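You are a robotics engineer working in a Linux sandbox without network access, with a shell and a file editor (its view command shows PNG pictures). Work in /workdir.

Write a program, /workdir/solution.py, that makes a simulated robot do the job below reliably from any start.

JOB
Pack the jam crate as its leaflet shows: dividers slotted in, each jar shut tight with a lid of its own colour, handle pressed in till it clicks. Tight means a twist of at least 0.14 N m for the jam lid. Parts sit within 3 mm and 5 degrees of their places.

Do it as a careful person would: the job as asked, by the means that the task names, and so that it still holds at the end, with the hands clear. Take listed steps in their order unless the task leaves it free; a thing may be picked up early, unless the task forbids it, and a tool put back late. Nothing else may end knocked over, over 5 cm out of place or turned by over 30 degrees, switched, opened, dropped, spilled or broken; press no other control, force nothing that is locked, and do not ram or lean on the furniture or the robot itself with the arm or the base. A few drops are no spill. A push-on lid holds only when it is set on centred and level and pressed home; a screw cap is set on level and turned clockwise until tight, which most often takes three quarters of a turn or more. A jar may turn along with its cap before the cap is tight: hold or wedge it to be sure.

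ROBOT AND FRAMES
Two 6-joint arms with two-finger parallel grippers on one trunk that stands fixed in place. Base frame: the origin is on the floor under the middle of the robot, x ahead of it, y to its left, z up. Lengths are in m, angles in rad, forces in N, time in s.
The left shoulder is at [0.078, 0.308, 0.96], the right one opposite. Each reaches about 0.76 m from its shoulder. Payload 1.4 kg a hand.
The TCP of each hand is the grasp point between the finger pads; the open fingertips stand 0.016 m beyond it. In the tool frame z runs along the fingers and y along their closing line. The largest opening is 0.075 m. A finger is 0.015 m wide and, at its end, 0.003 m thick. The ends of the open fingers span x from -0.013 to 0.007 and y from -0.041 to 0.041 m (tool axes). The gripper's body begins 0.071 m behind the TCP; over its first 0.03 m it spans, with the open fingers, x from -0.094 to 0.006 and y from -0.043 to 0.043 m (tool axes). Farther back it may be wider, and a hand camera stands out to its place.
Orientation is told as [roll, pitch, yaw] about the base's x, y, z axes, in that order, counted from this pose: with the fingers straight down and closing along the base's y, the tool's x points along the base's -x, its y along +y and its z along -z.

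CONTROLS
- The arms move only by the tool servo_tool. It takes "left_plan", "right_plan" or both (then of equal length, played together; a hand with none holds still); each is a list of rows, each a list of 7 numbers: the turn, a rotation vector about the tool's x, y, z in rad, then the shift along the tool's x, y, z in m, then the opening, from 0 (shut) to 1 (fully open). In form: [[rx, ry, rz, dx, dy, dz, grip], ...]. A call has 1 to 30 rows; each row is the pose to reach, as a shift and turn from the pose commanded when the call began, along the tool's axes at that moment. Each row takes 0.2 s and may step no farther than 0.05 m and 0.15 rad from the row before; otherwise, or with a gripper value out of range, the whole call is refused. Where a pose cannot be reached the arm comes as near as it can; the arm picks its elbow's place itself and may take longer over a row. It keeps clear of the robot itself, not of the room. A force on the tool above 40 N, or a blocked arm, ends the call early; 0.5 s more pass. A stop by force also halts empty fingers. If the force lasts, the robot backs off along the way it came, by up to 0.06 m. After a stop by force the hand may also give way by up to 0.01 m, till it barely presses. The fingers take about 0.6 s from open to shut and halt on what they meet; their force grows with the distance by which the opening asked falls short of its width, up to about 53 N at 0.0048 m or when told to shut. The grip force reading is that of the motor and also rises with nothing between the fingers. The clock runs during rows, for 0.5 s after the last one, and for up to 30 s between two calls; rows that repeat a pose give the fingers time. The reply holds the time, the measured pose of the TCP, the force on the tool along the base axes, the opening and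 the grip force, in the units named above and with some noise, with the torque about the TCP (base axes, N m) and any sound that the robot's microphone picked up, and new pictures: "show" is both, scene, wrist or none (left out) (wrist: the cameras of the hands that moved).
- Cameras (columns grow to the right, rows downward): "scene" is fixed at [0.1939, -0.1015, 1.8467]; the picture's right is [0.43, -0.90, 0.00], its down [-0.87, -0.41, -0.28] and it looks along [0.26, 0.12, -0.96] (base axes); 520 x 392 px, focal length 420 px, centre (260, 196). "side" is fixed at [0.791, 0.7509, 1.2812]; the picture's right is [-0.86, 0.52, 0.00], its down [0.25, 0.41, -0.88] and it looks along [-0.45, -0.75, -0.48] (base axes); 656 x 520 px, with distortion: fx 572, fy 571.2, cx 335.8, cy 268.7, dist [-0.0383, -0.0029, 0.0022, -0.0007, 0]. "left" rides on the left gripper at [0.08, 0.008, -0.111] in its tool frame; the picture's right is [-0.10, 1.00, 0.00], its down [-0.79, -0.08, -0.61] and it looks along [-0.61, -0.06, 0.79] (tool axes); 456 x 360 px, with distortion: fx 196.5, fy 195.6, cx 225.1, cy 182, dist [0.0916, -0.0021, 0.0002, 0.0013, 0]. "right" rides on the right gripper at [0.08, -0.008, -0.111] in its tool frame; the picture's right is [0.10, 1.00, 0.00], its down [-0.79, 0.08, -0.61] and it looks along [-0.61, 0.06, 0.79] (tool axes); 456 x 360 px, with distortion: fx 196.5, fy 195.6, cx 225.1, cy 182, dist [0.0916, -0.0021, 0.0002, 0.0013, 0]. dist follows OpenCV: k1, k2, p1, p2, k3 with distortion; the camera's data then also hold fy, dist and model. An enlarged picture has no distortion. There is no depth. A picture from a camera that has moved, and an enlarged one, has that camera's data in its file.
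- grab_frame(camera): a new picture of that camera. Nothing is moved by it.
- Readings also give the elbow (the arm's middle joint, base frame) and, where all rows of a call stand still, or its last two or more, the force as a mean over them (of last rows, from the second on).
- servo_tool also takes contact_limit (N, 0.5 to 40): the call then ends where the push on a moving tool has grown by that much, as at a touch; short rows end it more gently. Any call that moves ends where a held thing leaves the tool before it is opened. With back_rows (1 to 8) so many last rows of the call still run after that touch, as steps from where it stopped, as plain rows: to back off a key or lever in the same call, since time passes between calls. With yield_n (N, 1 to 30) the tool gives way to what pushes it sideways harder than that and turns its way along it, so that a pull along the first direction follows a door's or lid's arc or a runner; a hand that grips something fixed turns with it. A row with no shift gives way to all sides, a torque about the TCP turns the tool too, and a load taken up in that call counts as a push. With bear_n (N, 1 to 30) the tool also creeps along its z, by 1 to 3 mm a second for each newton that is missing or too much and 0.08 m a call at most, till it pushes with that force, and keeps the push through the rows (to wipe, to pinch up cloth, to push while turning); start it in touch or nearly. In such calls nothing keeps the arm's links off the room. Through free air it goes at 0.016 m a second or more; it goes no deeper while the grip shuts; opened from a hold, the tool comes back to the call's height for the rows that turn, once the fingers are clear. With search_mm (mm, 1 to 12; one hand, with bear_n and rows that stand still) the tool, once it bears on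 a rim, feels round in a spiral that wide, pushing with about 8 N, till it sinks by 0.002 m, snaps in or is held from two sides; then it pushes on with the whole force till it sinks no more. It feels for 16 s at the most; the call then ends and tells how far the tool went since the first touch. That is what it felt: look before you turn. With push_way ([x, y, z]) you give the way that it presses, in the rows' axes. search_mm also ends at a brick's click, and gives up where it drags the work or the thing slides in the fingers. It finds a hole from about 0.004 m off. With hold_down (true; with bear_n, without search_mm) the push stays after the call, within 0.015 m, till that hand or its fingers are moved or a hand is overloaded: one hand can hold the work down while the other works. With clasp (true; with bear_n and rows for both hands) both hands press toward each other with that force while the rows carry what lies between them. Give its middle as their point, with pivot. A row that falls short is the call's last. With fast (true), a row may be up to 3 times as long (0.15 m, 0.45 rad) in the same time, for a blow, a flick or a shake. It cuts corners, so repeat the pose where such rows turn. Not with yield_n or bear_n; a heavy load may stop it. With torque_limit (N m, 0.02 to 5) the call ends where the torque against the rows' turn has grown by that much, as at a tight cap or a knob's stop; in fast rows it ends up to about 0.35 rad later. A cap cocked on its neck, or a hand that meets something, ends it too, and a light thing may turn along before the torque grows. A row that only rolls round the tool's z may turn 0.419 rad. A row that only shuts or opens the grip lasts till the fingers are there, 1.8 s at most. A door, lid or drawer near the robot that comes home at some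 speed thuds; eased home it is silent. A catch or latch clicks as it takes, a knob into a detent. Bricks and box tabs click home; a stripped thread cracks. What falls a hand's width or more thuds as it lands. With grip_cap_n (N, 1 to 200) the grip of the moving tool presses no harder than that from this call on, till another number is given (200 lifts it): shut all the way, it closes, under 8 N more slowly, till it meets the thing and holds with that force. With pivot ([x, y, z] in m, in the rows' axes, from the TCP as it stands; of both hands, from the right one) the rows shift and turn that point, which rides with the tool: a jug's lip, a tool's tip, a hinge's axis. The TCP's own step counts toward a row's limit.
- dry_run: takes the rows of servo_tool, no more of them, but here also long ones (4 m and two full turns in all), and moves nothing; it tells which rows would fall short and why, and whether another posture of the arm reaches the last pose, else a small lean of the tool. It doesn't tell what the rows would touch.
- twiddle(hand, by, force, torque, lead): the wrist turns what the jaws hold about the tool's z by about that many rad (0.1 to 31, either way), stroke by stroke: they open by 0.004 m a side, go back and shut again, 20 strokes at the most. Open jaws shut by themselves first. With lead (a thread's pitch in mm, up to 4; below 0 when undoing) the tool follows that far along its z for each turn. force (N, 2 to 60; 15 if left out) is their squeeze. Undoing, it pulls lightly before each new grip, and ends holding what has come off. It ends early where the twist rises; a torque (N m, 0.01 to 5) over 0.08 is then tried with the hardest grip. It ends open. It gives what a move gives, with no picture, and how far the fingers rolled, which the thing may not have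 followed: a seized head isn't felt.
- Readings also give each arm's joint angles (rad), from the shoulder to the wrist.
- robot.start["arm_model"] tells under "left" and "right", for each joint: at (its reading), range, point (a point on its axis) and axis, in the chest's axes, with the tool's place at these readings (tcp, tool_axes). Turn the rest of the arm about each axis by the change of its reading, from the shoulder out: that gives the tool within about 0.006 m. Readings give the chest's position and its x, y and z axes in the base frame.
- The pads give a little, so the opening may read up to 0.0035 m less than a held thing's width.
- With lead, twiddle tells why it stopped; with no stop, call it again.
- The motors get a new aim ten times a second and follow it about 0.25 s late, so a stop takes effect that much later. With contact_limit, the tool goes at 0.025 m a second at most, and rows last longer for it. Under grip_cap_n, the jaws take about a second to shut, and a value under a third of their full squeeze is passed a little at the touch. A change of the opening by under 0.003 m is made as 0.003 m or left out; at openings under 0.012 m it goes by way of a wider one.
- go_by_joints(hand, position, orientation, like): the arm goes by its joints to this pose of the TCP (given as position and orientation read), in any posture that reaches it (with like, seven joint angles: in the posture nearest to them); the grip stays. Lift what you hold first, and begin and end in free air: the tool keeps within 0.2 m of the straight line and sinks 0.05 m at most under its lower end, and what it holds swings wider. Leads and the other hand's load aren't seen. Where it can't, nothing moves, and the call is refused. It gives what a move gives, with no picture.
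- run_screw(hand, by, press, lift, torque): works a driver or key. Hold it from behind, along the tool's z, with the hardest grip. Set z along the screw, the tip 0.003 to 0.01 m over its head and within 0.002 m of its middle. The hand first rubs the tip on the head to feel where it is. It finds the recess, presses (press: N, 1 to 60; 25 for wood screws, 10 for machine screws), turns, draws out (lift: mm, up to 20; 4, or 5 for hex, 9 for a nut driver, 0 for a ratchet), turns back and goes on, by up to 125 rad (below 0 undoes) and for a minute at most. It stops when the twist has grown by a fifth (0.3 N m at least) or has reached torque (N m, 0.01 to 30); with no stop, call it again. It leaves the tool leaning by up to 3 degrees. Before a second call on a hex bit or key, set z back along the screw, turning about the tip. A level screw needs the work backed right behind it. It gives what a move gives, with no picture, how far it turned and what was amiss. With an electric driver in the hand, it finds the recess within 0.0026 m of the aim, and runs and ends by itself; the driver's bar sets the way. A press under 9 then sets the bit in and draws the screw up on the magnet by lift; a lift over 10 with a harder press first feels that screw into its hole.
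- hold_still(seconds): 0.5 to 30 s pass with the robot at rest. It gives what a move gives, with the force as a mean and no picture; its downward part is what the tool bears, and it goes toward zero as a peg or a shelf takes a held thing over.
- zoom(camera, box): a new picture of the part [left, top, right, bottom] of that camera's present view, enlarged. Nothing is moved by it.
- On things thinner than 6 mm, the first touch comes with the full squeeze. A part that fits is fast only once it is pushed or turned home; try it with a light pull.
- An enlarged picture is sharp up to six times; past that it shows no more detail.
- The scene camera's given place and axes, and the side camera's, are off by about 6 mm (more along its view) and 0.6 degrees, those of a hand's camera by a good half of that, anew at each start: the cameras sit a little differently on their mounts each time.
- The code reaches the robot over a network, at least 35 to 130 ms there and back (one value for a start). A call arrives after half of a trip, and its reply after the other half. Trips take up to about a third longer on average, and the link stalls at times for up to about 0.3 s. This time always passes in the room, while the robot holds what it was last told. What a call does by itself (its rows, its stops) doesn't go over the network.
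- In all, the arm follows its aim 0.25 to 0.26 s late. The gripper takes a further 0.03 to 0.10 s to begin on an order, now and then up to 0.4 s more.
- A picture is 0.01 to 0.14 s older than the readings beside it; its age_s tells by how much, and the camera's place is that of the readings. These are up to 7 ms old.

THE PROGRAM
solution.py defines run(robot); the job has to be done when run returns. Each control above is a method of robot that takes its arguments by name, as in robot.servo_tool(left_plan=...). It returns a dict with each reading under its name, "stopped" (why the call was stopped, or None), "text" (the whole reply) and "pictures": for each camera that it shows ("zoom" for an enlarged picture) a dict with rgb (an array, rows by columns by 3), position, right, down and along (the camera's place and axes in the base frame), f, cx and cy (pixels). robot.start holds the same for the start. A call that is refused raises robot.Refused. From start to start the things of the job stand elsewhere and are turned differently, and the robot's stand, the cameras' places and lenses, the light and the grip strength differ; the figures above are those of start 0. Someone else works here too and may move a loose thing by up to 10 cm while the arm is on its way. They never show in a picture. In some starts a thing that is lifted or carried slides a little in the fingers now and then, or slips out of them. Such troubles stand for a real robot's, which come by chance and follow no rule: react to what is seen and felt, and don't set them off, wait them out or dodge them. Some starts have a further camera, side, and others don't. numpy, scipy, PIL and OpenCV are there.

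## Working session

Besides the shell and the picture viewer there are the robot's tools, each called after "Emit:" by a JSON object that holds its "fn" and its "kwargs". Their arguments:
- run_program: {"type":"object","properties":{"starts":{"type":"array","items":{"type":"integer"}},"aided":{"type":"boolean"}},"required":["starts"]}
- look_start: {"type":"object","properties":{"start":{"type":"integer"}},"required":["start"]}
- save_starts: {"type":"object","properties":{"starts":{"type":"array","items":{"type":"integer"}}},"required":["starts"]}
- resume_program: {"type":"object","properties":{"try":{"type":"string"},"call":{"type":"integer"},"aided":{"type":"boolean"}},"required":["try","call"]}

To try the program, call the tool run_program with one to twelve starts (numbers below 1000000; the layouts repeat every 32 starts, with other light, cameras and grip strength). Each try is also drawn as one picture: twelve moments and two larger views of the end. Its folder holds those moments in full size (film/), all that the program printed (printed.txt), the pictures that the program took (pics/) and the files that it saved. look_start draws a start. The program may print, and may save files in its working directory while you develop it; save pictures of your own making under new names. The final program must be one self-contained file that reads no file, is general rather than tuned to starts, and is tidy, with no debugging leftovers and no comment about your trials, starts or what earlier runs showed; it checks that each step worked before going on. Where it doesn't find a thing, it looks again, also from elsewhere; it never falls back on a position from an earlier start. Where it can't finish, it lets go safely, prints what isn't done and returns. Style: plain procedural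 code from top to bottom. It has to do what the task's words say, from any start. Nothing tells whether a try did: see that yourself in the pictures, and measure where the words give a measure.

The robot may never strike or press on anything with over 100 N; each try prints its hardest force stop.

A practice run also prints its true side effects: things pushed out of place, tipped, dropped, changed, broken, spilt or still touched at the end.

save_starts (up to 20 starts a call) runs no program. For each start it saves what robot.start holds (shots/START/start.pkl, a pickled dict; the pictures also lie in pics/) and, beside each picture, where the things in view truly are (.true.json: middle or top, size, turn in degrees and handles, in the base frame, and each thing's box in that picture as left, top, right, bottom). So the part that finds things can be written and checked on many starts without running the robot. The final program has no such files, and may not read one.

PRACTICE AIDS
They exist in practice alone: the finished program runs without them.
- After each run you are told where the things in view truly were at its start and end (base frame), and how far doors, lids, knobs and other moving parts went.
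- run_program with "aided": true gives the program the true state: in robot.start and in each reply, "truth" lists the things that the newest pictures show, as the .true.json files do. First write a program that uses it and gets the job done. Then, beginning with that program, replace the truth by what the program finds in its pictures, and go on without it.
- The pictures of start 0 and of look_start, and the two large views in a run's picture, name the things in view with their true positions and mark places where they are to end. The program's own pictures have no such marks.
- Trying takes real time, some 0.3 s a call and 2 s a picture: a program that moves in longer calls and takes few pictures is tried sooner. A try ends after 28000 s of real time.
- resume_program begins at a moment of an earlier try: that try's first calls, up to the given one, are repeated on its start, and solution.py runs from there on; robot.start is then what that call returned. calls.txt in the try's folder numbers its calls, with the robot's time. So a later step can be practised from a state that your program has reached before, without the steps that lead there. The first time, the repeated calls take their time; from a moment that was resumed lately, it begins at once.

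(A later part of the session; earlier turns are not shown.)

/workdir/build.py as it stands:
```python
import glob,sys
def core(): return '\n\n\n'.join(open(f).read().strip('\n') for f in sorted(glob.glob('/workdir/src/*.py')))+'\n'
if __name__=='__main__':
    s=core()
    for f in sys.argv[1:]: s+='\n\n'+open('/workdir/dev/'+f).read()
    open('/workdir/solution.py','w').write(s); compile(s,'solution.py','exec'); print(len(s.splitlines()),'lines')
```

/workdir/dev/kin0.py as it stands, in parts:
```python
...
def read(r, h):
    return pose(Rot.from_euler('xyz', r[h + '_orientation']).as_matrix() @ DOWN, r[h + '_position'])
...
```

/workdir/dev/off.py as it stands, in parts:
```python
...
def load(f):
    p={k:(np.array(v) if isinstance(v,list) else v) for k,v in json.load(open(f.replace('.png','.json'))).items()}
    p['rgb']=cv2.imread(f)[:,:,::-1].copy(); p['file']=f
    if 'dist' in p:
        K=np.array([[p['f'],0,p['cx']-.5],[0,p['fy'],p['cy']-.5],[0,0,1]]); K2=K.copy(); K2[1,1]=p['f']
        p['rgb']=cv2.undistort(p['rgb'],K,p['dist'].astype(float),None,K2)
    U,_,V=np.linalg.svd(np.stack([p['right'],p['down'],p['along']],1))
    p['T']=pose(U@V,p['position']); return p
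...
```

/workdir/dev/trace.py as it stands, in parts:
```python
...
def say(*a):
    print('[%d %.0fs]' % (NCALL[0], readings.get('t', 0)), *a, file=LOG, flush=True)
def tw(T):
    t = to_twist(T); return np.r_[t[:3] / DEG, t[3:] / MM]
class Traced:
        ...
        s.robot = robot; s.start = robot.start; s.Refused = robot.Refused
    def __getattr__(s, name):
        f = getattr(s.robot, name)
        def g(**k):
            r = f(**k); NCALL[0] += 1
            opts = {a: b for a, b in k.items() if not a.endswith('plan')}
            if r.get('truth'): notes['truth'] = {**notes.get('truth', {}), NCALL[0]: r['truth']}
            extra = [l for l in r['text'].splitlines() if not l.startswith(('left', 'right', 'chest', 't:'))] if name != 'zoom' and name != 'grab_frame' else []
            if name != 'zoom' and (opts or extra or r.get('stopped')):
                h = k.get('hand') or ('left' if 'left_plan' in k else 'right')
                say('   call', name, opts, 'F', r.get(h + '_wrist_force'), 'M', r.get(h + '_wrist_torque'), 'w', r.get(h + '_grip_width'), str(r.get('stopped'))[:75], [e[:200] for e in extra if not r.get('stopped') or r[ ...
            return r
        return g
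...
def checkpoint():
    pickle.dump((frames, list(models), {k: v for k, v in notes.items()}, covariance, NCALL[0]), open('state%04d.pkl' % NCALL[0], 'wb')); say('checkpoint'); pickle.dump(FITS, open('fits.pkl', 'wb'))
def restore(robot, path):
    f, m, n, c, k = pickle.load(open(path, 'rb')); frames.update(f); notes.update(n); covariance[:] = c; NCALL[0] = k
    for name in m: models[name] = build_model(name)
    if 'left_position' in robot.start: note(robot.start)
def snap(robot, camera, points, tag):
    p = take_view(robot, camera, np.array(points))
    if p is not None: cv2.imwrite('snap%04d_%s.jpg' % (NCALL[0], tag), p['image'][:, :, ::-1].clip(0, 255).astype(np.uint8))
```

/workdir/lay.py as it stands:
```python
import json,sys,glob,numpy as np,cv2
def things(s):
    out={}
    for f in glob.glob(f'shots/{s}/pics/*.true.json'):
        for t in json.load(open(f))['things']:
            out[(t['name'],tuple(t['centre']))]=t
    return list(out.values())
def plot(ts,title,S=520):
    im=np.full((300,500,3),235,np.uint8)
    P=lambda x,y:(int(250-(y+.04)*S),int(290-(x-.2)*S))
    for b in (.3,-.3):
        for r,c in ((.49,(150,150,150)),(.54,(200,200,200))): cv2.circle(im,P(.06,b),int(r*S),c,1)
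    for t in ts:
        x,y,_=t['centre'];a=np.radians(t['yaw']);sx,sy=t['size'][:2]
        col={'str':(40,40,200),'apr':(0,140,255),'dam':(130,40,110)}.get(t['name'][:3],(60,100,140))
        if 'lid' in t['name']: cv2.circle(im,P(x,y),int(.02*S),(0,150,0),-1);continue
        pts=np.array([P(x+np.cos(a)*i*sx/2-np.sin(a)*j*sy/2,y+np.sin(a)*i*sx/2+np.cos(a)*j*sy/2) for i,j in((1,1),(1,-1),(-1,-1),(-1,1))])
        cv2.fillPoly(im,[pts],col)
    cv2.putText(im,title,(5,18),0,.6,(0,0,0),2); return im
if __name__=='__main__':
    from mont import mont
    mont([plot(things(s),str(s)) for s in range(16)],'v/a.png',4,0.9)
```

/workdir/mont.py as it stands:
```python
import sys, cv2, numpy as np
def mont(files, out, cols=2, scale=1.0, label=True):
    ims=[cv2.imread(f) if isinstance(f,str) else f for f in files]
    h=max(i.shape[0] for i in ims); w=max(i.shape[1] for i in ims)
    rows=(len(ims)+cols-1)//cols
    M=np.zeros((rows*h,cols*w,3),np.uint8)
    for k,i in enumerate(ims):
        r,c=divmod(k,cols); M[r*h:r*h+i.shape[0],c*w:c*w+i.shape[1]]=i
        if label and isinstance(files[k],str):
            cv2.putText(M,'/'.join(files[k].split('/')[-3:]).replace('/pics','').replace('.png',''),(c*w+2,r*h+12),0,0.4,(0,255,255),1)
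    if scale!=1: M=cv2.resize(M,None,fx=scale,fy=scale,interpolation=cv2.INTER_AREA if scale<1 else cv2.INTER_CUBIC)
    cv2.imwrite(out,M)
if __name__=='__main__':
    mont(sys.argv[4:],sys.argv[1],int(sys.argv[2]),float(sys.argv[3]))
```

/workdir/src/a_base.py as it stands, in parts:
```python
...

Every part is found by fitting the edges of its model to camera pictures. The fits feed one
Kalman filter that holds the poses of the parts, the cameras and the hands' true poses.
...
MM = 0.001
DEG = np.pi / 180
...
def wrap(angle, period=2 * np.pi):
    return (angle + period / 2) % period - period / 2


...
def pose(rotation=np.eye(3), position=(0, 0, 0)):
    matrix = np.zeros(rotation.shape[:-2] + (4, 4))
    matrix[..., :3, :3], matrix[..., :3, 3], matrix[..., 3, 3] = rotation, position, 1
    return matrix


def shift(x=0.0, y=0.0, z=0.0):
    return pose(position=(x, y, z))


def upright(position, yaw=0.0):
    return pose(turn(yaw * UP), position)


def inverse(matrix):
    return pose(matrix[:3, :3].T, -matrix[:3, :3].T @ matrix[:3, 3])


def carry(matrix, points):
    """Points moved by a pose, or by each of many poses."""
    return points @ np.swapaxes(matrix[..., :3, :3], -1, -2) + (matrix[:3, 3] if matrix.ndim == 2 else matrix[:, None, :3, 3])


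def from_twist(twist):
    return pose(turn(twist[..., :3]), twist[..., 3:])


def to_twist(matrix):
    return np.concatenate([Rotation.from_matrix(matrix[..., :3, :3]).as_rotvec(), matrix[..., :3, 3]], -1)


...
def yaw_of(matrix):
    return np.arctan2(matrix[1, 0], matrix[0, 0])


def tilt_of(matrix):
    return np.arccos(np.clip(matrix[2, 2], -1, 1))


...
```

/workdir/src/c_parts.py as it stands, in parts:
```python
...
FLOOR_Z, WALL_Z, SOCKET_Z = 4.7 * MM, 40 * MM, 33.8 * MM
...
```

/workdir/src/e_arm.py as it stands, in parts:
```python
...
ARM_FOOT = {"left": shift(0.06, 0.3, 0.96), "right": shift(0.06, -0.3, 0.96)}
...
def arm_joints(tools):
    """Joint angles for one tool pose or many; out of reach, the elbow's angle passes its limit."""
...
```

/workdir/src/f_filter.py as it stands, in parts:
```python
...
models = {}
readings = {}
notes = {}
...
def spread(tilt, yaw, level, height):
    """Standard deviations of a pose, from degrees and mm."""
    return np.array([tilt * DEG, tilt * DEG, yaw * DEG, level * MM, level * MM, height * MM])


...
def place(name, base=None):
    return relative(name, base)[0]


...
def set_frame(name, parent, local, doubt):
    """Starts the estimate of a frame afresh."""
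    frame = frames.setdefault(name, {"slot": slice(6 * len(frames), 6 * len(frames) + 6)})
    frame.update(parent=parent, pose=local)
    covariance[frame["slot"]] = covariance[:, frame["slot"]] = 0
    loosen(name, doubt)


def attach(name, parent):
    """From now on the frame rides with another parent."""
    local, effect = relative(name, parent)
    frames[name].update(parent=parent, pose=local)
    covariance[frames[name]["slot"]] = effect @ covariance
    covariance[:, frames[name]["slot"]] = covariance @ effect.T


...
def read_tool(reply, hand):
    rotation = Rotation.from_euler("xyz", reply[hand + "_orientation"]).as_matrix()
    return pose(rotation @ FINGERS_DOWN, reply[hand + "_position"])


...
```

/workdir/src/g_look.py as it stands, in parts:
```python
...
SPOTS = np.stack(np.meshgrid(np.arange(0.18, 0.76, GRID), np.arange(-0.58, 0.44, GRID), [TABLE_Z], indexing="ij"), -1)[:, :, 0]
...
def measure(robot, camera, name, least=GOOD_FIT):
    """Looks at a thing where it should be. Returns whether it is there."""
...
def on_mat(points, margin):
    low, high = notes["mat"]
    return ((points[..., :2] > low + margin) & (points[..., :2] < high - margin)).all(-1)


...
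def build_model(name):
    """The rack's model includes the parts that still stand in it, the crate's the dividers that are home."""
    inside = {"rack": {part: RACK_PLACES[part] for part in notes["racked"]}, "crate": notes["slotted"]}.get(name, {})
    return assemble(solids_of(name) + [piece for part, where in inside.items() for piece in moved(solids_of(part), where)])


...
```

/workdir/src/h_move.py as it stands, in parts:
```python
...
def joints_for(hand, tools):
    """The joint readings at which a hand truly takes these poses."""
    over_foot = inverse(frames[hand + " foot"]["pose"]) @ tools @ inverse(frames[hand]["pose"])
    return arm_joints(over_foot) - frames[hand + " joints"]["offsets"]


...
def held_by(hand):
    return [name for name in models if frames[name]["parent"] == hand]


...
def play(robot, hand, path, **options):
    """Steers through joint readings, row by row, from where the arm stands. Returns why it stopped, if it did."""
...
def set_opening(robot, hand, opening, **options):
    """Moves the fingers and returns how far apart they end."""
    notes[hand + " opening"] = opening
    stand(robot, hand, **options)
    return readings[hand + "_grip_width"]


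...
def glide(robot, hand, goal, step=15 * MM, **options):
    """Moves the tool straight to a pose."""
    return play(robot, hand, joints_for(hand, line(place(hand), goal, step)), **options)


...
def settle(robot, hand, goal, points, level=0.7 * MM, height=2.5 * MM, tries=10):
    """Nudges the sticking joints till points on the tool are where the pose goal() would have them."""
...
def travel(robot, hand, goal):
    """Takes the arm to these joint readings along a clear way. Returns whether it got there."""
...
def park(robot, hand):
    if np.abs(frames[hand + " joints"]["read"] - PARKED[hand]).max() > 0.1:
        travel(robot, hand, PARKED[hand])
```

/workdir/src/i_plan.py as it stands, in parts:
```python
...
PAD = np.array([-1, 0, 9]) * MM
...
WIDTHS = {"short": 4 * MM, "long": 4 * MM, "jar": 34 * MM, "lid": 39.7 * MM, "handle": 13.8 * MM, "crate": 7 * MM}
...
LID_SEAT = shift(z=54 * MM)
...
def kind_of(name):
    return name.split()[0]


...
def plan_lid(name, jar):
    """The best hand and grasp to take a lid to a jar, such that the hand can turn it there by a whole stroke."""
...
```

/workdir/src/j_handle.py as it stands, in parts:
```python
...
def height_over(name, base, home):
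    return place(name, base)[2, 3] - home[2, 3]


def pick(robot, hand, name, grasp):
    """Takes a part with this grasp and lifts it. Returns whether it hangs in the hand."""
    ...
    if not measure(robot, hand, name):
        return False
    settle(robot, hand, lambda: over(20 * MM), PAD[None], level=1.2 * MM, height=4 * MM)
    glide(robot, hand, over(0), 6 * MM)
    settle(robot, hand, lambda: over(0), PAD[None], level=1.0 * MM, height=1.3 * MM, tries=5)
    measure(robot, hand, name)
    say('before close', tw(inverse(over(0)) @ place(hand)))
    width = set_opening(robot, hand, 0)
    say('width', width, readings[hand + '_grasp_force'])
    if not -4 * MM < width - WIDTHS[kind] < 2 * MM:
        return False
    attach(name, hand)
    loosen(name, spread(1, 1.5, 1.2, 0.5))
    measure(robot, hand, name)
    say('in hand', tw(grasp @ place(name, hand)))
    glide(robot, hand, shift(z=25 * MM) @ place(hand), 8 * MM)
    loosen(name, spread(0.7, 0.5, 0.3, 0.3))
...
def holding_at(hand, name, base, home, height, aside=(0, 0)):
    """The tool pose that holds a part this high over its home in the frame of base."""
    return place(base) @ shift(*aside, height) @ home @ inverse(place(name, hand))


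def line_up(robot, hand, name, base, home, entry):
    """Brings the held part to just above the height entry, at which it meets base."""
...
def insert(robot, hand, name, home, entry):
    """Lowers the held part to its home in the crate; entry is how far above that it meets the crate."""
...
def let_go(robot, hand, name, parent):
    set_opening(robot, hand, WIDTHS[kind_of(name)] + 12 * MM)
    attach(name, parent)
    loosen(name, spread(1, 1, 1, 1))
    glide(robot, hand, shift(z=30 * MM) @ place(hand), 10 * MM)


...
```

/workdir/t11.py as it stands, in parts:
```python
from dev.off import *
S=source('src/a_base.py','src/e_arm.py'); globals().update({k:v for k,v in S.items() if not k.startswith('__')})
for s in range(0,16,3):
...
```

```bash
cd /workdir && python3 - <<'E'
p='src/a_base.py'; s=open(p).read()
s=s.replace("    matrix = np.zeros(rotation.shape[:-2] + (4, 4))\n","    matrix = np.zeros(np.broadcast_shapes(rotation.shape[:-2], np.shape(position)[:-1]) + (4, 4))\n")
open(p,'w').write(s)
E
cat > dev/mock.py <<'E'
"""Offline kinematic stand-in: python3 dev/mock.py devfile starts..."""
import sys,os,time,pickle,traceback; sys.path.insert(0,'/workdir'); os.chdir('/workdir')
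import build, numpy as np, cv2
from lay import things
def make(start,files):
    S={}
    src=build.core()+''.join('\n\n'+open('/workdir/dev/'+f).read() for f in files)
    open('/tmp/mocksrc.py','w').write(src)
    st=pickle.load(open(f'/workdir/shots/{start}/start.pkl','rb')); ts=things(start)
    os.makedirs(f'/tmp/mock{start}',exist_ok=True); os.chdir(f'/tmp/mock{start}')
    exec(compile(src,'/tmp/mocksrc.py','exec'),S); os.chdir('/workdir')
    g=type('G',(),{'__getattr__':lambda s,k:S[k]})()
    class R:
        Refused=RuntimeError
        def __init__(s):
            s.start=st; s.T={h:g.read_tool(st,h) for h in g.HANDS}; s.w={h:.075 for h in g.HANDS}; s.t=0; s.turned={}
        def reply(s,stopped=None):
            r={'t':s.t,'stopped':stopped,'text':'','pictures':{}}
            for h in g.HANDS:
                r.update({h+'_position':s.T[h][:3,3].tolist(),h+'_orientation':g.Rotation.from_matrix(s.T[h][:3,:3]@g.FINGERS_DOWN).as_euler('xyz').tolist(),h+'_grip_width':s.w[h],h+'_grasp_force':0,h+'_wrist_force':[0,0,0],h+'_wrist_torque':[0,0,0]})
            return r
        def servo_tool(s,left_plan=None,right_plan=None,**k):
            for h,rows in (('left',left_plan),('right',right_plan)):
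                if rows is None: continue
                rows=np.array(rows); assert 1<=len(rows)<=30 and (0<=rows[:,6]).all() and (rows[:,6]<=1).all()
                P=np.r_[[np.eye(4)],g.from_twist(rows[:,:6])]; d=g.to_twist(np.linalg.inv(P[:-1])@P[1:])
                assert np.linalg.norm(d[:,:3],axis=1).max()<=.15 and np.linalg.norm(d[:,3:],axis=1).max()<=.05,'row too long'
                old=s.T[h]; s.T[h]=s.T[h]@P[-1]; s.t+=.5+.2*len(rows); w=rows[-1,6]*.075
                q=g.arm_joints(g.inverse(g.ARM_FOOT[h])@old@P); m=np.minimum(q-g.JOINT_LOW,g.JOINT_HIGH-q).min(0)
                if m.min()<0: print('   LIMIT',h,m.round(2))
                held=g.held_by(h)
                for n in held:
                    W=s.T[h]@g.place(n,h); rest=g.TABLE_Z; c=g.inverse(g.place('crate'))@W
                    if n!='crate' and abs(c[0,3])<.09 and abs(c[1,3])<.06: rest+={'lid':g.FLOOR_Z+g.LID_SEAT[2,3],'handle':.014}.get(g.kind_of(n),g.FLOOR_Z)
                    s.T[h]=g.shift(z=max(0,rest-W[2,3]))@s.T[h]
                if w<.003:
                    near=min((n for n in g.models if n!='rack'),key=lambda n:np.linalg.norm(g.carry(g.place(n),g.models[n]['point'])-g.carry(s.T[h],g.PAD),axis=1).min()+.003*(n=='crate')-.003*n.startswith('lid'))
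                    w=g.WIDTHS[g.kind_of(held[0] if held else near)]-.0005
                s.w[h]=w
            return s.reply()
    def find(robot,camera,names):
        col={'str':'red','apr':'orange','dam':'purple'}; cnt={}; k=0; found={}
        for t in ts:
            T=g.upright((*t['centre'][:2],g.TABLE_Z),np.radians(t['yaw']))
            if 'crate' in t['name']: found['crate']=T
            elif 'long' in t['name']: found['rack']=T
            elif 'jar' in t['name']: c=col[t['name'][:3]]; cnt[c]=cnt.get(c,0)+1; found[f'jar {c} {cnt[c]}']=T
            elif 'lid' in t['name']: found[f"lid {list(g.JAMS)[k%3]} {1+k//3}"]=T; k+=1
        for n,T in found.items():
            if n not in g.frames: g.models[n]=g.build_model(n); g.set_frame(n,None,T,g.spread(.1,1,1,.1))
        xs=[T[0,3] for T in found.values()]; mid=(min(xs)+max(xs))/2; ry=found['rack'][1,3]
        g.notes['mat']=np.array([[mid-.2,ry-.1],[mid+.2,.43]])
        g.notes['bare']=g.on_mat(g.SPOTS,0)&(g.SPOTS[...,1]<.26)
        g.notes['free']=cv2.distanceTransform(g.notes['bare'].astype(np.uint8),cv2.DIST_L2,5)*g.GRID
    S.update(find_in_view=find,measure=lambda *a,**k:True,MOCK=True)
    return S,R()
if __name__=='__main__':
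    for s in sys.argv[2:]:
        t=time.time(); S,r=make(int(s),['trace.py',*sys.argv[1].split(',')]); os.chdir(f'/tmp/mock{s}')
        try: S['run'](r)
        except Exception: print(traceback.format_exc()[-900:])
        os.chdir('/workdir'); print('start',s,'sim %.0f s'%r.t,'real %.0f s'%(time.time()-t))
E
python3 dev/mock.py e9.py 4 9; grep -h "PLAN\|no route" /tmp/mock4/trace.txt /tmp/mock9/trace.txt | cut -c1-150
```

```text
14
short divider 1 True
short divider 2 True
long divider True
jar red 1 True
jar red 2 True
jar orange 1 True
jar orange 2 True
   LIMIT right [ 1.7  1.   0.4 -0.   0.9  0.2]
jar purple 1 True
jar purple 2 True
start 4 sim 256 s real 3 s
14
short divider 1 True
short divider 2 True
long divider True
jar red 1 True
jar red 2 True
jar orange 1 True
jar orange 2 True
jar purple 1 True
jar purple 2 True
start 9 sim 252 s real 3 s
[13 37s] PLAN short divider 1 1.9013963021999611 right [  0.  170.    0.  -15.5   0.   31.6]
[28 55s] PLAN short divider 2 1.9013963021999611 right [  0.  170.    0.  -15.5   0.   31.6]
[43 73s] PLAN long divider 2.4325619889552295 right [  0.  170.    0.   -2.5   0.   31.6]
[58 92s] PLAN jar red 1 0.17361111111111102 right [177.1  11.6 -23.3   3.3   0.4  70.3]
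[73 111s] PLAN jar red 2 3.69039166420363 left [ 20.9 158.8  -3.7  -3.9   1.   70.3]
[90 140s] PLAN jar orange 1 2.847169962625216 right [-113.5  129.5    9.9   -0.3   -2.5   70.1]
[106 167s] PLAN jar orange 2 4.497382651547606 left [157.2  65.1 -27.7   2.8   2.8  70.3]
[122 193s] PLAN jar purple 1 8.582629102395792 right [-129.3   86.4   40.8    2.3   -5.5   69.5]
[138 223s] PLAN jar purple 2 11.604074684112872 left [-35.2 131.2  14.6  -6.1  -3.5  68.4]
[13 38s] PLAN short divider 1 2.0920415867983237 right [  0.  165.    0.  -16.3   0.   31.8]
[28 56s] PLAN short divider 2 1.9013963022000167 right [  0.  170.    0.  -15.5   0.   31.6]
[43 73s] PLAN long divider 2.665867648958087 right [  0.  165.    0.   -3.3   0.   31.8]
[58 92s] PLAN jar red 1 2.7777777777777763 right [ 48.6 143.1 -13.   -4.3   3.3  69.9]
[73 113s] PLAN jar red 2 3.7666938677468917 left [-71.5 144.9  12.6  -2.4  -3.2  70.3]
[89 139s] PLAN jar orange 1 7.586926269785817 right [  9.5 144.7  -3.   -5.9   0.8  69.5]
[105 166s] PLAN jar orange 2 11.604074684113039 left [-52.4 126.5  21.7  -5.   -5.   68.4]
[121 194s] PLAN jar purple 1 13.326836253017056 right [ 17.6 134.1  -7.3  -6.8   1.8  68.4]
[137 223s] PLAN jar purple 2 3.690391664203519 right [ 99.4 129.5 -17.5  -1.    3.9  70.3]
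```

```bash
cd /workdir && python3 build.py trace.py e9.py
```

```text
1239 lines
```

Emit:
{"fn": "run_program", "kwargs": {"starts": [4,9]}}

```text
start 4: the program ran to its end; ended at 382 s after 379 calls; force stops 0; side effects: none; picture: runs/014_start4/film.png
truly, at the start (base frame, m): jam crate middle [0.461, -0.09, 0.76], turned -89.0 degrees; short divider middle [0.454, -0.245, 0.763], turned 5.0 degrees; short divider middle [0.458, -0.285, 0.763], turned 5.0 degrees; long divider middle [0.461, -0.325, 0.763], turned 5.0 degrees; strawberry jam jar middle [0.347, 0.103, 0.773], turned -99.0 degrees; strawberry jam jar middle [0.512, 0.195, 0.773], turned 84.0 degrees; apricot jam jar middle [0.348, 0.024, 0.773], turned 19.0 degrees; apricot jam jar middle [0.312, 0.21, 0.773], turned -170.0 degrees; damson jam jar middle [0.491, 0.115, 0.773], turned -86.0 degrees; damson jam jar middle [0.423, 0.197, 0.773], turned -3.0 degrees; jam lid middle [0.273, 0.067, 0.747], turned 46.0 degrees; jam lid middle [0.285, -0.356, 0.747], turned -107.0 degrees; jam lid middle [0.577, -0.17, 0.747], turned 99.0 degrees; jam lid middle [0.573, -0.061, 0.747], turned 150.0 degrees; jam lid middle [0.334, -0.149, 0.747], turned 115.0 degrees; jam lid middle [0.312, -0.083, 0.747], turned -179.0 degrees
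truly, at the end (base frame, m): jam crate middle [0.465, -0.088, 0.76], turned -90.0 degrees; short divider middle [0.465, -0.117, 0.762], turned 0.0 degrees; short divider middle [0.465, -0.06, 0.762], turned 0.0 degrees; long divider middle [0.465, -0.089, 0.762], turned 90.0 degrees; strawberry jam jar middle [0.495, -0.032, 0.778], turned 180.0 degrees; strawberry jam jar middle [0.436, -0.033, 0.778], turned 0.0 degrees; apricot jam jar middle [0.436, -0.09, 0.778], turned 90.0 degrees; apricot jam jar middle [0.495, -0.089, 0.778], turned -180.0 degrees; damson jam jar middle [0.493, -0.145, 0.778], turned 179.0 degrees; damson jam jar middle [0.436, -0.146, 0.778], turned -90.0 degrees; jam lid middle [0.273, 0.067, 0.747], turned 46.0 degrees; jam lid middle [0.285, -0.356, 0.747], turned -107.0 degrees; jam lid middle [0.577, -0.17, 0.747], turned 99.0 degrees; jam lid middle [0.573, -0.061, 0.747], turned 150.0 degrees; jam lid middle [0.334, -0.149, 0.747], turned 115.0 degrees; jam lid middle [0.312, -0.083, 0.747], turned -179.0 degrees
14
short divider 1 True
short divider 2 True
long divider True
jar red 1 True
jar red 2 True
jar orange 1 True
jar orange 2 True
jar purple 1 True
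jar purple 2 True

start 9: the program ran to its end; ended at 103 s after 76 calls; force stops 0; side effects: jc cross0 is still touched; jc strawberry1 is still touched; picture: runs/014_start9/film.png
truly, at the start (base frame, m): jam crate middle [0.515, -0.08, 0.76], turned -90.0 degrees; short divider middle [0.53, -0.228, 0.763], turned 1.0 degrees; short divider middle [0.531, -0.268, 0.763], turned 1.0 degrees; long divider middle [0.532, -0.308, 0.763], turned 1.0 degrees; strawberry jam jar middle [0.319, 0.202, 0.773], turned 112.0 degrees; strawberry jam jar middle [0.505, 0.209, 0.773], turned -57.0 degrees; apricot jam jar middle [0.481, 0.104, 0.773], turned 24.0 degrees; apricot jam jar middle [0.415, 0.22, 0.773], turned -137.0 degrees; damson jam jar middle [0.562, 0.072, 0.773], turned 23.0 degrees; damson jam jar middle [0.348, 0.107, 0.773], turned 167.0 degrees; jam lid middle [0.409, -0.104, 0.747], turned -79.0 degrees; jam lid middle [0.366, -0.387, 0.747], turned -149.0 degrees; jam lid middle [0.334, 0.013, 0.747], turned -39.0 degrees; jam lid middle [0.356, -0.22, 0.747], turned -31.0 degrees; jam lid middle [0.338, -0.291, 0.747], turned -140.0 degrees; jam lid middle [0.337, -0.105, 0.747], turned -120.0 degrees
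truly, at the end (base frame, m): jam crate middle [0.585, -0.083, 0.76], turned -87.0 degrees; short divider middle [0.21, -0.565, 0.943], turned -54.0 degrees; short divider middle [0.531, -0.269, 0.763], turned 1.0 degrees; long divider middle [0.531, -0.309, 0.763], turned 1.0 degrees; strawberry jam jar middle [0.319, 0.202, 0.773], turned 112.0 degrees; strawberry jam jar middle [0.231, 0.509, 0.911], turned -14.0 degrees; apricot jam jar middle [0.481, 0.104, 0.773], turned 24.0 degrees; apricot jam jar middle [0.415, 0.22, 0.773], turned -137.0 degrees; damson jam jar middle [0.562, 0.072, 0.773], turned 23.0 degrees; damson jam jar middle [0.348, 0.107, 0.773], turned 167.0 degrees; jam lid middle [0.409, -0.104, 0.747], turned -79.0 degrees; jam lid middle [0.366, -0.387, 0.747], turned -149.0 degrees; jam lid middle [0.334, 0.013, 0.747], turned -39.0 degrees; jam lid middle [0.356, -0.22, 0.747], turned -31.0 degrees; jam lid middle [0.338, -0.291, 0.747], turned -140.0 degrees; jam lid middle [0.337, -0.105, 0.747], turned -120.0 degrees
14
short divider 1 False
jar red 1 False
```

```bash
cd /workdir; grep -h "PLAN\|no route\|REJ\|settled\|seen\|left at\|call\|checkp" runs/014_start4/trace.txt runs/014_start9/trace.txt | cut -c1-130; grep -c enter runs/014_start*/trace.txt
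```

```text
[11 8s] fit scene jar orange 2 q 0.14 n 220 moved [-0.1  0.1  9.1  7.7 -5.1 -0.9] REJECTED
[12 8s] fit scene jar orange 2 q 0.14 n 220 moved [-0.  -0.1  0.9  6.   5.3 -2. ] REJECTED
[16 8s] fit scene lid orange 1 q 0.12 n 84 moved [-0.4  0.   0.   1.4  2.3  2.1] REJECTED
[19 8s] fit scene lid orange 1 q 0.08 n 84 moved [-0.1 -0.4 -0.  -0.1 -5.7  0.7] REJECTED
[44 54s] checkpoint
[44 54s] PLAN short divider 1 1.9013963022000722 right [  0.  170.    0.  -15.5   0.   31.6]
[64 71s] settled True [ 0.  -0.2 -0.2 -0.2  0.4 39.4]
[71 76s] seen [-0.2  0.1  0.  -0.   0.5  0.5]
[75 79s] left at [-0.2  0.1 -0.2 -0.5 -0.1  0.8]
[75 79s] PLAN short divider 2 1.9013963022000722 right [  0.  170.    0.  -15.5   0.   31.6]
[95 98s] settled True [-0.1 -0.2 -0.  -0.2  0.2 39. ]
[102 103s] seen [-0.1 -0.   0.1  0.2  0.2  0.6]
[106 105s] left at [-0.2 -0.1 -0.   0.6  0.2 -0.1]
[106 105s] PLAN long divider 2.4325619889552494 right [  0.  170.    0.   -2.5   0.   31.6]
[132 130s] settled True [ 0.1  0.2 -0.  -0.7  0.3 37.2]
[141 137s] seen [-0.2 -0.1 -0.2  0.4 -0.6  2.7]
[149 143s] settled True [-0.  -0.2 -0.   0.6  0.3 40.7]
[157 149s] seen [ 0.  -0.1 -0.2 -0.4 -0.7  1.9]
[161 152s] left at [ 0.3 -0.1 -0.1 -0.5  0.4  2.6]
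[161 152s] checkpoint
[161 152s] PLAN jar red 1 0.17361111111111102 right [-127.3  111.6   16.8    0.4   -3.3   70.3]
[181 173s] settled True [ 0.   0.  -0.1 -0.6  0.2 39.6]
[189 179s] seen [ 0.3  0.3 -0.  -0.1  1.   0.4]
[193 182s] left at [ 0.6  0.7 -0.1 -0.5  2.  -0.2]
[193 182s] PLAN jar red 2 3.828281876123183 left [-99.4 129.5  17.5  -1.   -3.9  70.3]
[210 206s] settled True [-0.1  0.1 -0.3  0.4 -0.3 37.5]
[216 210s] seen [ 0.1 -0.1 -0.5  1.4 -0.4  0.4]
[220 213s] left at [ 0.3  0.1 -0.2  1.9  0.1  0.1]
[220 213s] PLAN jar orange 1 5.884491042269262 right [-67.3 136.4  18.   -3.3  -4.3  69.9]
[240 243s] settled True [ 0.4 -0.1  0.3 -0.   0.3 39.1]
[248 249s] seen [-0.2  0.5 -0.   0.5 -0.3  0.5]
[252 252s] left at [-0.   0.5  0.2 -0.1 -0.9  0.6]
[252 252s] PLAN jar orange 2 3.1154798178281196 right [-22.8 173.5   1.   -1.7  -0.5  69.9]
[277 277s] settled True [-0.  -0.1  0.1 -0.7 -0.  37.5]
[291 288s] seen [ 0.7  0.6 -0.4 -1.4  0.4  0.7]
[295 291s] left at [ 0.2  0.  -0.2 -1.9  0.2  0.6]
[295 291s] PLAN jar purple 1 13.831171344079241 left [-17.6 134.1   7.3  -6.8  -1.8  68.4]
[319 322s] settled True [-0.1  0.2 -0.  -0.1 -0.  39.1]
[334 335s] fit left  jar purple 1 q 0.30 n 97 moved [ 0.3 -0.6 -0.2  0.5  0.3 -0. ] REJECTED
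[334 335s] seen [ 0.3 -0.1 -0.2 -1.4 -1.1  1.5]
[338 337s] fit left  jar purple 1 q 0.14 n 138 moved [ 1.9 -0.6  0.5 -0.2 -2.9 -0.8] REJECTED
[338 337s] left at [ 1.4 -1.6 -0.4  4.7  5.3  7.7]
[338 337s] PLAN jar purple 2 7.580849043807886 left [-37.7 140.8  11.9  -5.2  -3.   69.5]
[364 365s] settled True [ 0.1 -0.   0.  -0.4 -0.5 40.8]
[374 372s] seen [ 0.1  0.2  0.1  0.2 -0.6  0.6]
[378 376s] left at [-0.2 -0.  -0.   0.4 -0.8  1. ]
[379 382s] checkpoint
[4 8s] fit scene crate q 0.30 n 470 moved [  0.2   0.2   0.   -6.9   2.6 -10.7] REJECTED
[17 8s] fit scene lid orange 1 q 0.11 n 84 moved [-0.2  0.1  0.   1.9  4.   2.2] REJECTED
[42 54s] checkpoint
[42 54s] PLAN short divider 1 1.9013963022000722 right [  0.  170.    0.  -15.5   0.   31.6]
[59 70s] fit right crate q 0.10 n 396 moved [ 0.   0.1  0.1 -2.6  1.8  0.5] REJECTED
[59 70s] checkpoint
[59 70s] PLAN jar red 1 2.7777777777777763 left [ 48.6 143.1 -13.   -4.3   3.3  69.9]
[74 94s] fit left  crate q 0.20 n 298 moved [-0.2  0.2  0.5 -4.9 -6.   2. ] REJECTED
[76 103s] checkpoint
runs/014_start4/trace.txt:62
runs/014_start9/trace.txt:0
```

```bash
cd /workdir && ls runs/014_start9/film; sed -n '40,62p' runs/014_start9/calls.txt | tr '\n' ';'; grep "crate" runs/014_start9/trace.txt | cut -c1-120; python3 mont.py v/a.png 3 0.8 runs/014_start9/film/0[5-9]* runs/014_start9/fit0059.jpg
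```

```text
00_0s.png
01_8s.png
02_24s.png
03_30s.png
04_40s.png
05_55s.png
06_60s.png
07_77s.png
08_82s.png
09_87s.png
10_101s.png
11_103s.png
40 50.8 s zoom;41 54.5 s servo_tool;42 54.6 s zoom;43 57.1 s servo_tool;44 57.2 s zoom;45 57.7 s zoom;46 58.8 s servo_tool;47 58.9 s zoom;48 59.8 s servo_tool;49 60.6 s servo_tool;50 62.0 s servo_tool;51 62.9 s servo_tool;52 63.7 s servo_tool;53 63.8 s zoom;54 64.9 s servo_tool;55 65.0 s zoom;56 66.5 s servo_tool;57 66.6 s zoom;58 69.5 s servo_tool;59 69.6 s zoom;60 76.5 s servo_tool;61 77.8 s servo_tool;62 81.8 s servo_tool;[4 8s] fit scene crate q 0.30 n 470 moved [  0.2   0.2   0.   -6.9   2.6 -10.7] REJECTED
[5 8s] fit scene crate q 0.74 n 471 moved [0.5 0.  0.  9.1 4.6 6.4] 
[27 27s] fit left  crate q 0.79 n 412 moved [ -2.6   0.6  -1.  -11.6  11.7   6.4] 
[29 30s] fit left  crate q 0.79 n 405 moved [ 0.3 -0.4  0.1  1.2  1.4  0.6] 
[31 34s] fit left  crate q 0.75 n 314 moved [-0.4 -0.1  0.4 -2.1 -2.9 -0. ] 
[38 47s] fit right crate q 0.77 n 399 moved [ 0.3 -2.2  2.6  4.8 10.6  0.5] 
[40 51s] fit right crate q 0.78 n 401 moved [ 0.2  0.  -0.   0.3  1.5 -1.1] 
[42 54s] fit right crate q 0.76 n 418 moved [-0.1  0.1 -0.3 -1.6 -0.1  0.3] 
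[59 70s] fit right crate q 0.10 n 396 moved [ 0.   0.1  0.1 -2.6  1.8  0.5] REJECTED
[74 94s] fit left  crate q 0.20 n 298 moved [-0.2  0.2  0.5 -4.9 -6.   2. ] REJECTED
```

View /workdir/v/a.png

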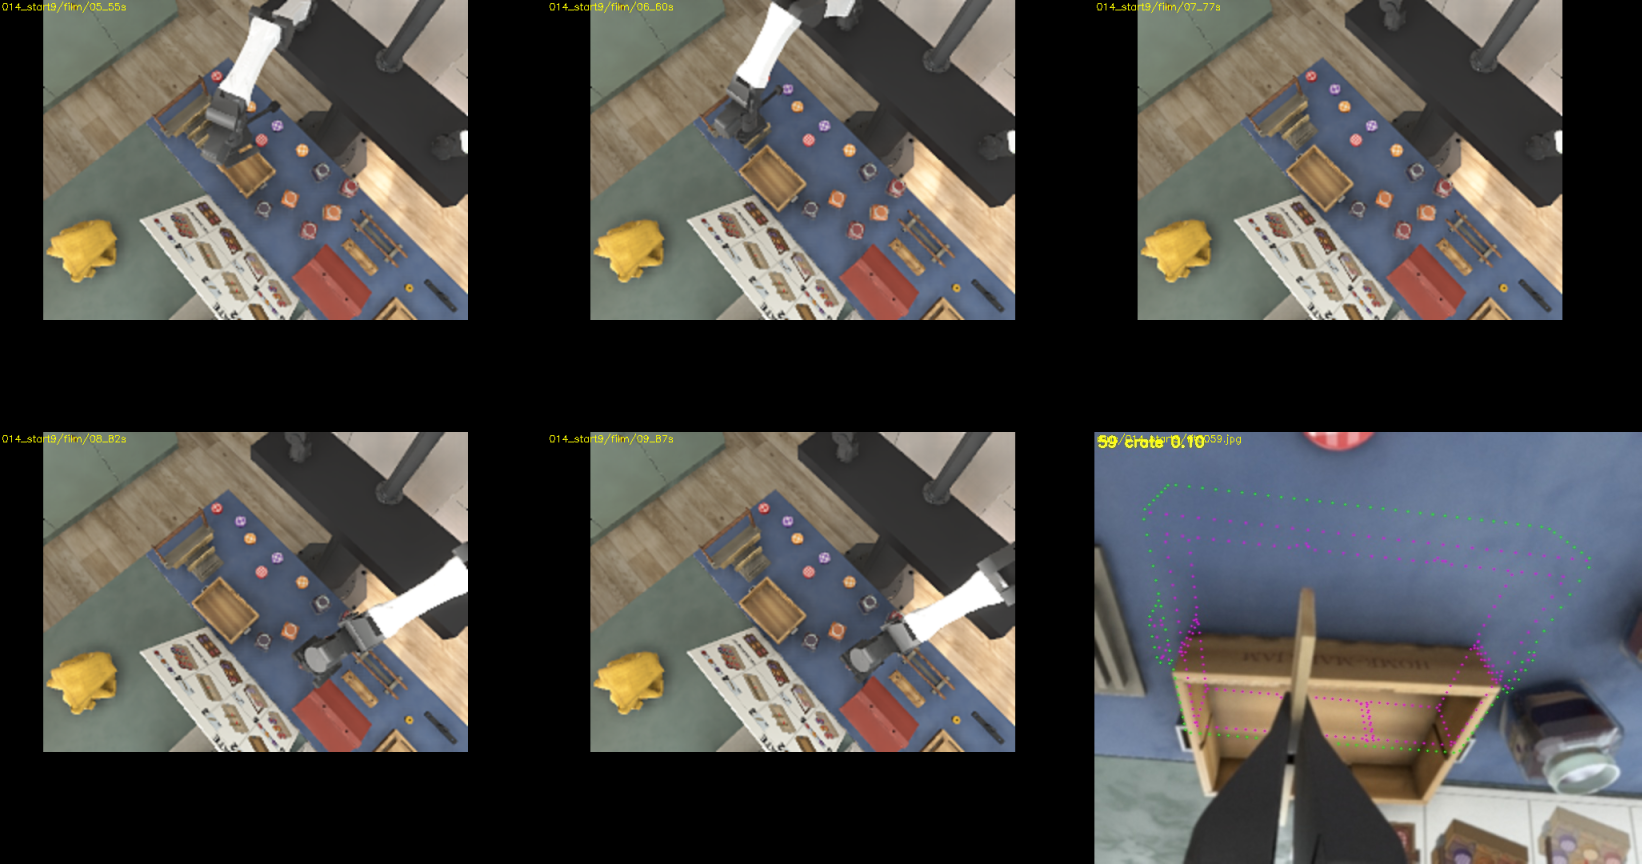

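```bash
cd /workdir && grep "fit side" runs/012_start0/trace.txt | cut -c1-100; ls runs/012_start0/pics | grep zoom | tail -8 | tr '\n' ' '; python3 - <<'E'
import cv2,glob,json
from mont import mont
fs=sorted(glob.glob('runs/012_start0/pics/*zoom.png'))
a=cv2.imread(fs[-6])
t=[t for t in json.load(open('shots/13/pics/000_scene.true.json'))['things'] if 'crate' in t['name']][0]; print(t)
ims=[a]
for s in (3,13):
  for c in ('right','left'):
    ts=[t for t in json.load(open(f'shots/{s}/pics/000_{c}.true.json'))['things'] if 'crate' in t['name']]
    if ts: ims.append(cv2.imread(f'shots/{s}/pics/000_{c}.png'))
mont(ims[:3],'v/a.png',3,1.0)
E
```

```text
[17 29s] fit side  crate q 0.68 n 437 moved [ 0.1  0.3 -0.7 -8.5  5.  -5.2] 
[18 29s] fit side  rack q 0.74 n 642 moved [ 0.2 -0.3 -0.2  0.7  4.1  0.9] 
025_zoom.json 025_zoom.png 027_zoom.json 027_zoom.png 031_zoom.json 031_zoom.png 033_zoom.json 033_zoom.png {'name': 'jam crate', 'centre': [0.625, -0.09, 0.76], 'size': [0.201, 0.125, 0.04], 'yaw': 92.0, 'tilt': 0, 'foot_top_z': [0.74, 0.78], 'box': [179, 127, 261, 205]}
```

View /workdir/v/a.png

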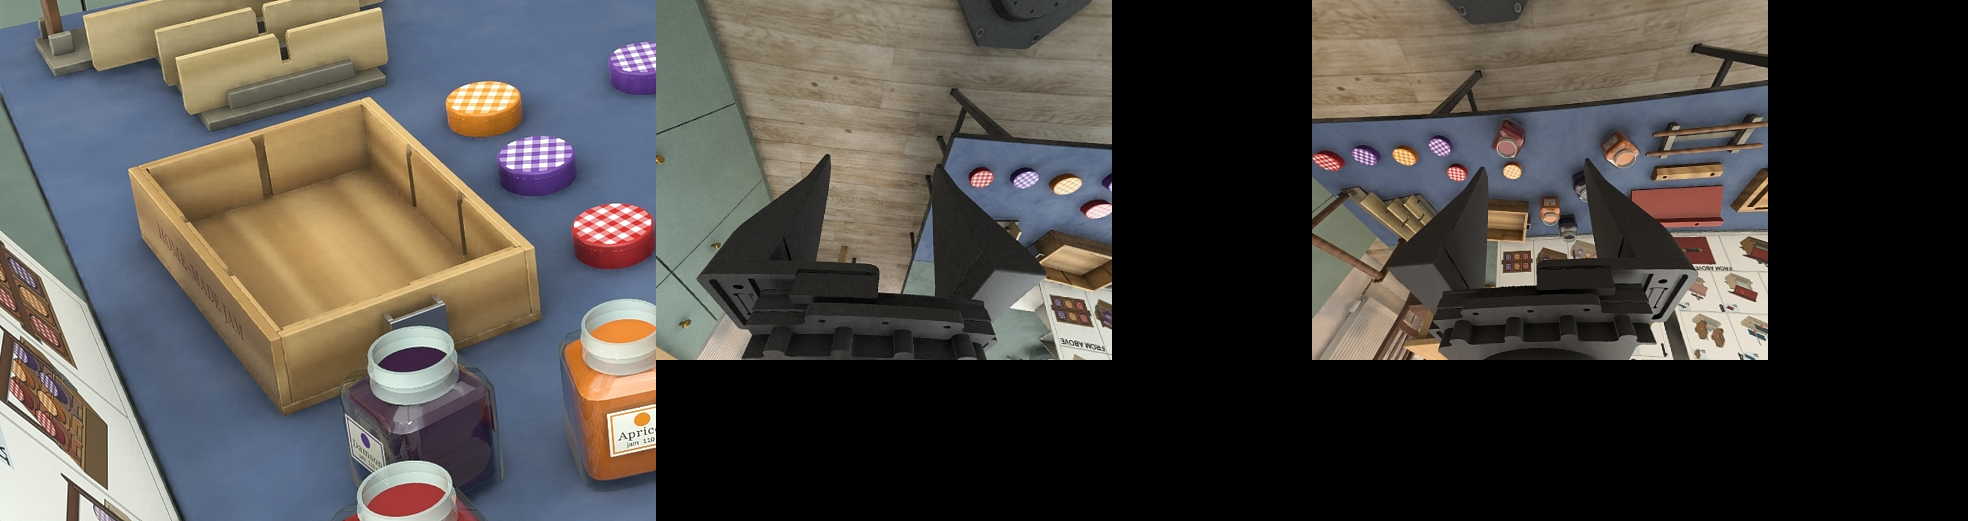

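```bash
cd /workdir && cat > dev/e10.py <<'E'
def about(axis_point, angle, drop=0):
    return shift(*axis_point)@upright((0,0,-drop),angle)@shift(*-axis_point)
def run(robot):
    robot = Traced(robot); restore(robot,'/workdir/runs/014_start4/state0379.pkl')
    for n in list(models):
        if n.startswith('jar'):
            T=place(n,'crate'); x=round(T[0,3]/.057)*.057; y=np.sign(T[1,3])*.0287
            set_frame(n,'crate',upright((x,y,FLOOR_Z),round(yaw_of(T)/(np.pi/2))*np.pi/2),spread(.2,1.5,1,.2))
    name,jar='lid purple 1','jar purple 2'
    plan=plan_lid(name,jar); h,g,home=plan['hand'],plan['grasp'],plan['home']; say('PLAN',plan['cost'],h,tw(g),tilt_of(g)/DEG)
    if not pick(robot,h,name,g): print('pick failed'); return
    checkpoint()
    travel(robot,h,joints_for(h,holding_at(h,name,jar,home,32*MM)))
    measure(robot,h,'crate')
    print(line_up(robot,h,name,jar,home,12*MM))
    checkpoint()
    off=lambda: tw(inverse(home)@place(name,jar))
    lag=0
    while lag<7*MM:
        z=height_over(name,jar,home); glide(robot,h,holding_at(h,name,jar,home,z-3*MM)); lag+=3*MM-z+height_over(name,jar,home)
        say('enter',off(),lag/MM,readings[h+'_wrist_force'])
    measure(robot,h,jar); measure(robot,h,name); say('on',off())
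    first=place(h)
    for stroke in range(7):
        ylag=0
        for k in range(6):
            now=place(h); c=place(name)[:3,3]
            goal=about(c,-12.5*DEG,0.1*MM)@now
            path=np.array([about(c,-12.5*DEG*f,0.1*MM*f)@now for f in (.5,1)])
            play(robot,h,joints_for(h,path))
            got=-yaw_of(place(h)@inverse(now))/DEG; ylag+=12.5-got
            say('turn',stroke,k,off(),'ylag %.1f'%ylag,readings[h+'_wrist_force'],[round(x,2) for x in readings[h+'_wrist_torque']],readings[h+'_grip_width'])
            if ylag>7: break
        measure(robot,h,jar); say('jar in crate',tw(place(jar,'crate')))
        if ylag>7: break
        snap(robot,h,carry(place(jar),np.array([(-.04,-.04,.04),(.04,.04,.08),(-.04,.04,.04),(.04,-.04,.08)])),'s')
        set_opening(robot,h,WIDTHS['lid']+10*MM)
        grasp=inverse(place(name))@place(h); z=place(name,jar)[2,3]
        set_frame(name,jar,shift(z=z)@upright((0,0,0),yaw_of(home)),spread(.5,0,.3,1))
        now=place(h); c=place(name)[:3,3]; a=wrap(yaw_of(place(name)@g@inverse(now)))
        play(robot,h,joints_for(h,np.array([about(c,a*f,-5*MM*min(1,3*f))@now for f in np.linspace(0,1,13)[1:]])))
        measure(robot,h,name); say('free',off())
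        settle(robot,h,lambda: place(name)@g,PAD[None],level=1*MM,height=1.3*MM,tries=5)
        say('w',set_opening(robot,h,0),tw(inverse(place(name)@g)@place(h))); attach(name,h)
        glide(robot,h,shift(z=-5*MM)@place(h))
    checkpoint()
    snap(robot,h,carry(place(jar),np.array([(-.04,-.04,.04),(.04,.04,.08),(-.04,.04,.04),(.04,-.04,.08)])),'s')
    let_go(robot,h,name,jar); measure(robot,h,name); say('end',off()); park(robot,h)
E
python3 build.py trace.py e10.py
```

```text
1255 lines
```

Emit:
{"fn": "resume_program", "kwargs": {"try": "runs/014_start4", "call": 379}}

```text
start 4: the program ran to its end; ended at 531 s after 149 calls; force stops 0; side effects: none; picture: runs/015_start4/film.png
truly, at the start (base frame, m): jam crate middle [0.461, -0.09, 0.76], turned -89.0 degrees; short divider middle [0.454, -0.245, 0.763], turned 5.0 degrees; short divider middle [0.458, -0.285, 0.763], turned 5.0 degrees; long divider middle [0.461, -0.325, 0.763], turned 5.0 degrees; strawberry jam jar middle [0.347, 0.103, 0.773], turned -99.0 degrees; strawberry jam jar middle [0.512, 0.195, 0.773], turned 84.0 degrees; apricot jam jar middle [0.348, 0.024, 0.773], turned 19.0 degrees; apricot jam jar middle [0.312, 0.21, 0.773], turned -170.0 degrees; damson jam jar middle [0.491, 0.115, 0.773], turned -86.0 degrees; damson jam jar middle [0.423, 0.197, 0.773], turned -3.0 degrees; jam lid middle [0.273, 0.067, 0.747], turned 46.0 degrees; jam lid middle [0.285, -0.356, 0.747], turned -107.0 degrees; jam lid middle [0.577, -0.17, 0.747], turned 99.0 degrees; jam lid middle [0.573, -0.061, 0.747], turned 150.0 degrees; jam lid middle [0.334, -0.149, 0.747], turned 115.0 degrees; jam lid middle [0.312, -0.083, 0.747], turned -179.0 degrees
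truly, at the end (base frame, m): jam crate middle [0.544, -0.135, 0.76], turned 159.0 degrees; short divider middle [0.517, -0.125, 0.762], turned -111.0 degrees; short divider middle [0.57, -0.144, 0.762], turned -111.0 degrees; long divider middle [0.544, -0.135, 0.762], turned -21.0 degrees; strawberry jam jar middle [0.587, -0.182, 0.778], turned 69.0 degrees; strawberry jam jar middle [0.606, -0.127, 0.778], turned -111.0 degrees; apricot jam jar middle [0.553, -0.108, 0.778], turned -21.0 degrees; apricot jam jar middle [0.533, -0.162, 0.778], turned 69.0 degrees; damson jam jar middle [0.481, -0.141, 0.778], turned 69.0 degrees; damson jam jar middle [0.502, -0.088, 0.778], turned 159.0 degrees; jam lid middle [0.273, 0.067, 0.747], turned 46.0 degrees; jam lid middle [0.285, -0.356, 0.747], turned -107.0 degrees; jam lid middle [0.578, -0.27, 0.747], turned 159.0 degrees; jam lid middle [0.662, -0.136, 0.747], turned 173.0 degrees; jam lid middle [0.502, -0.088, 0.808], turned -130.0 degrees; jam lid middle [0.312, -0.083, 0.747], turned -179.0 degrees
True
```

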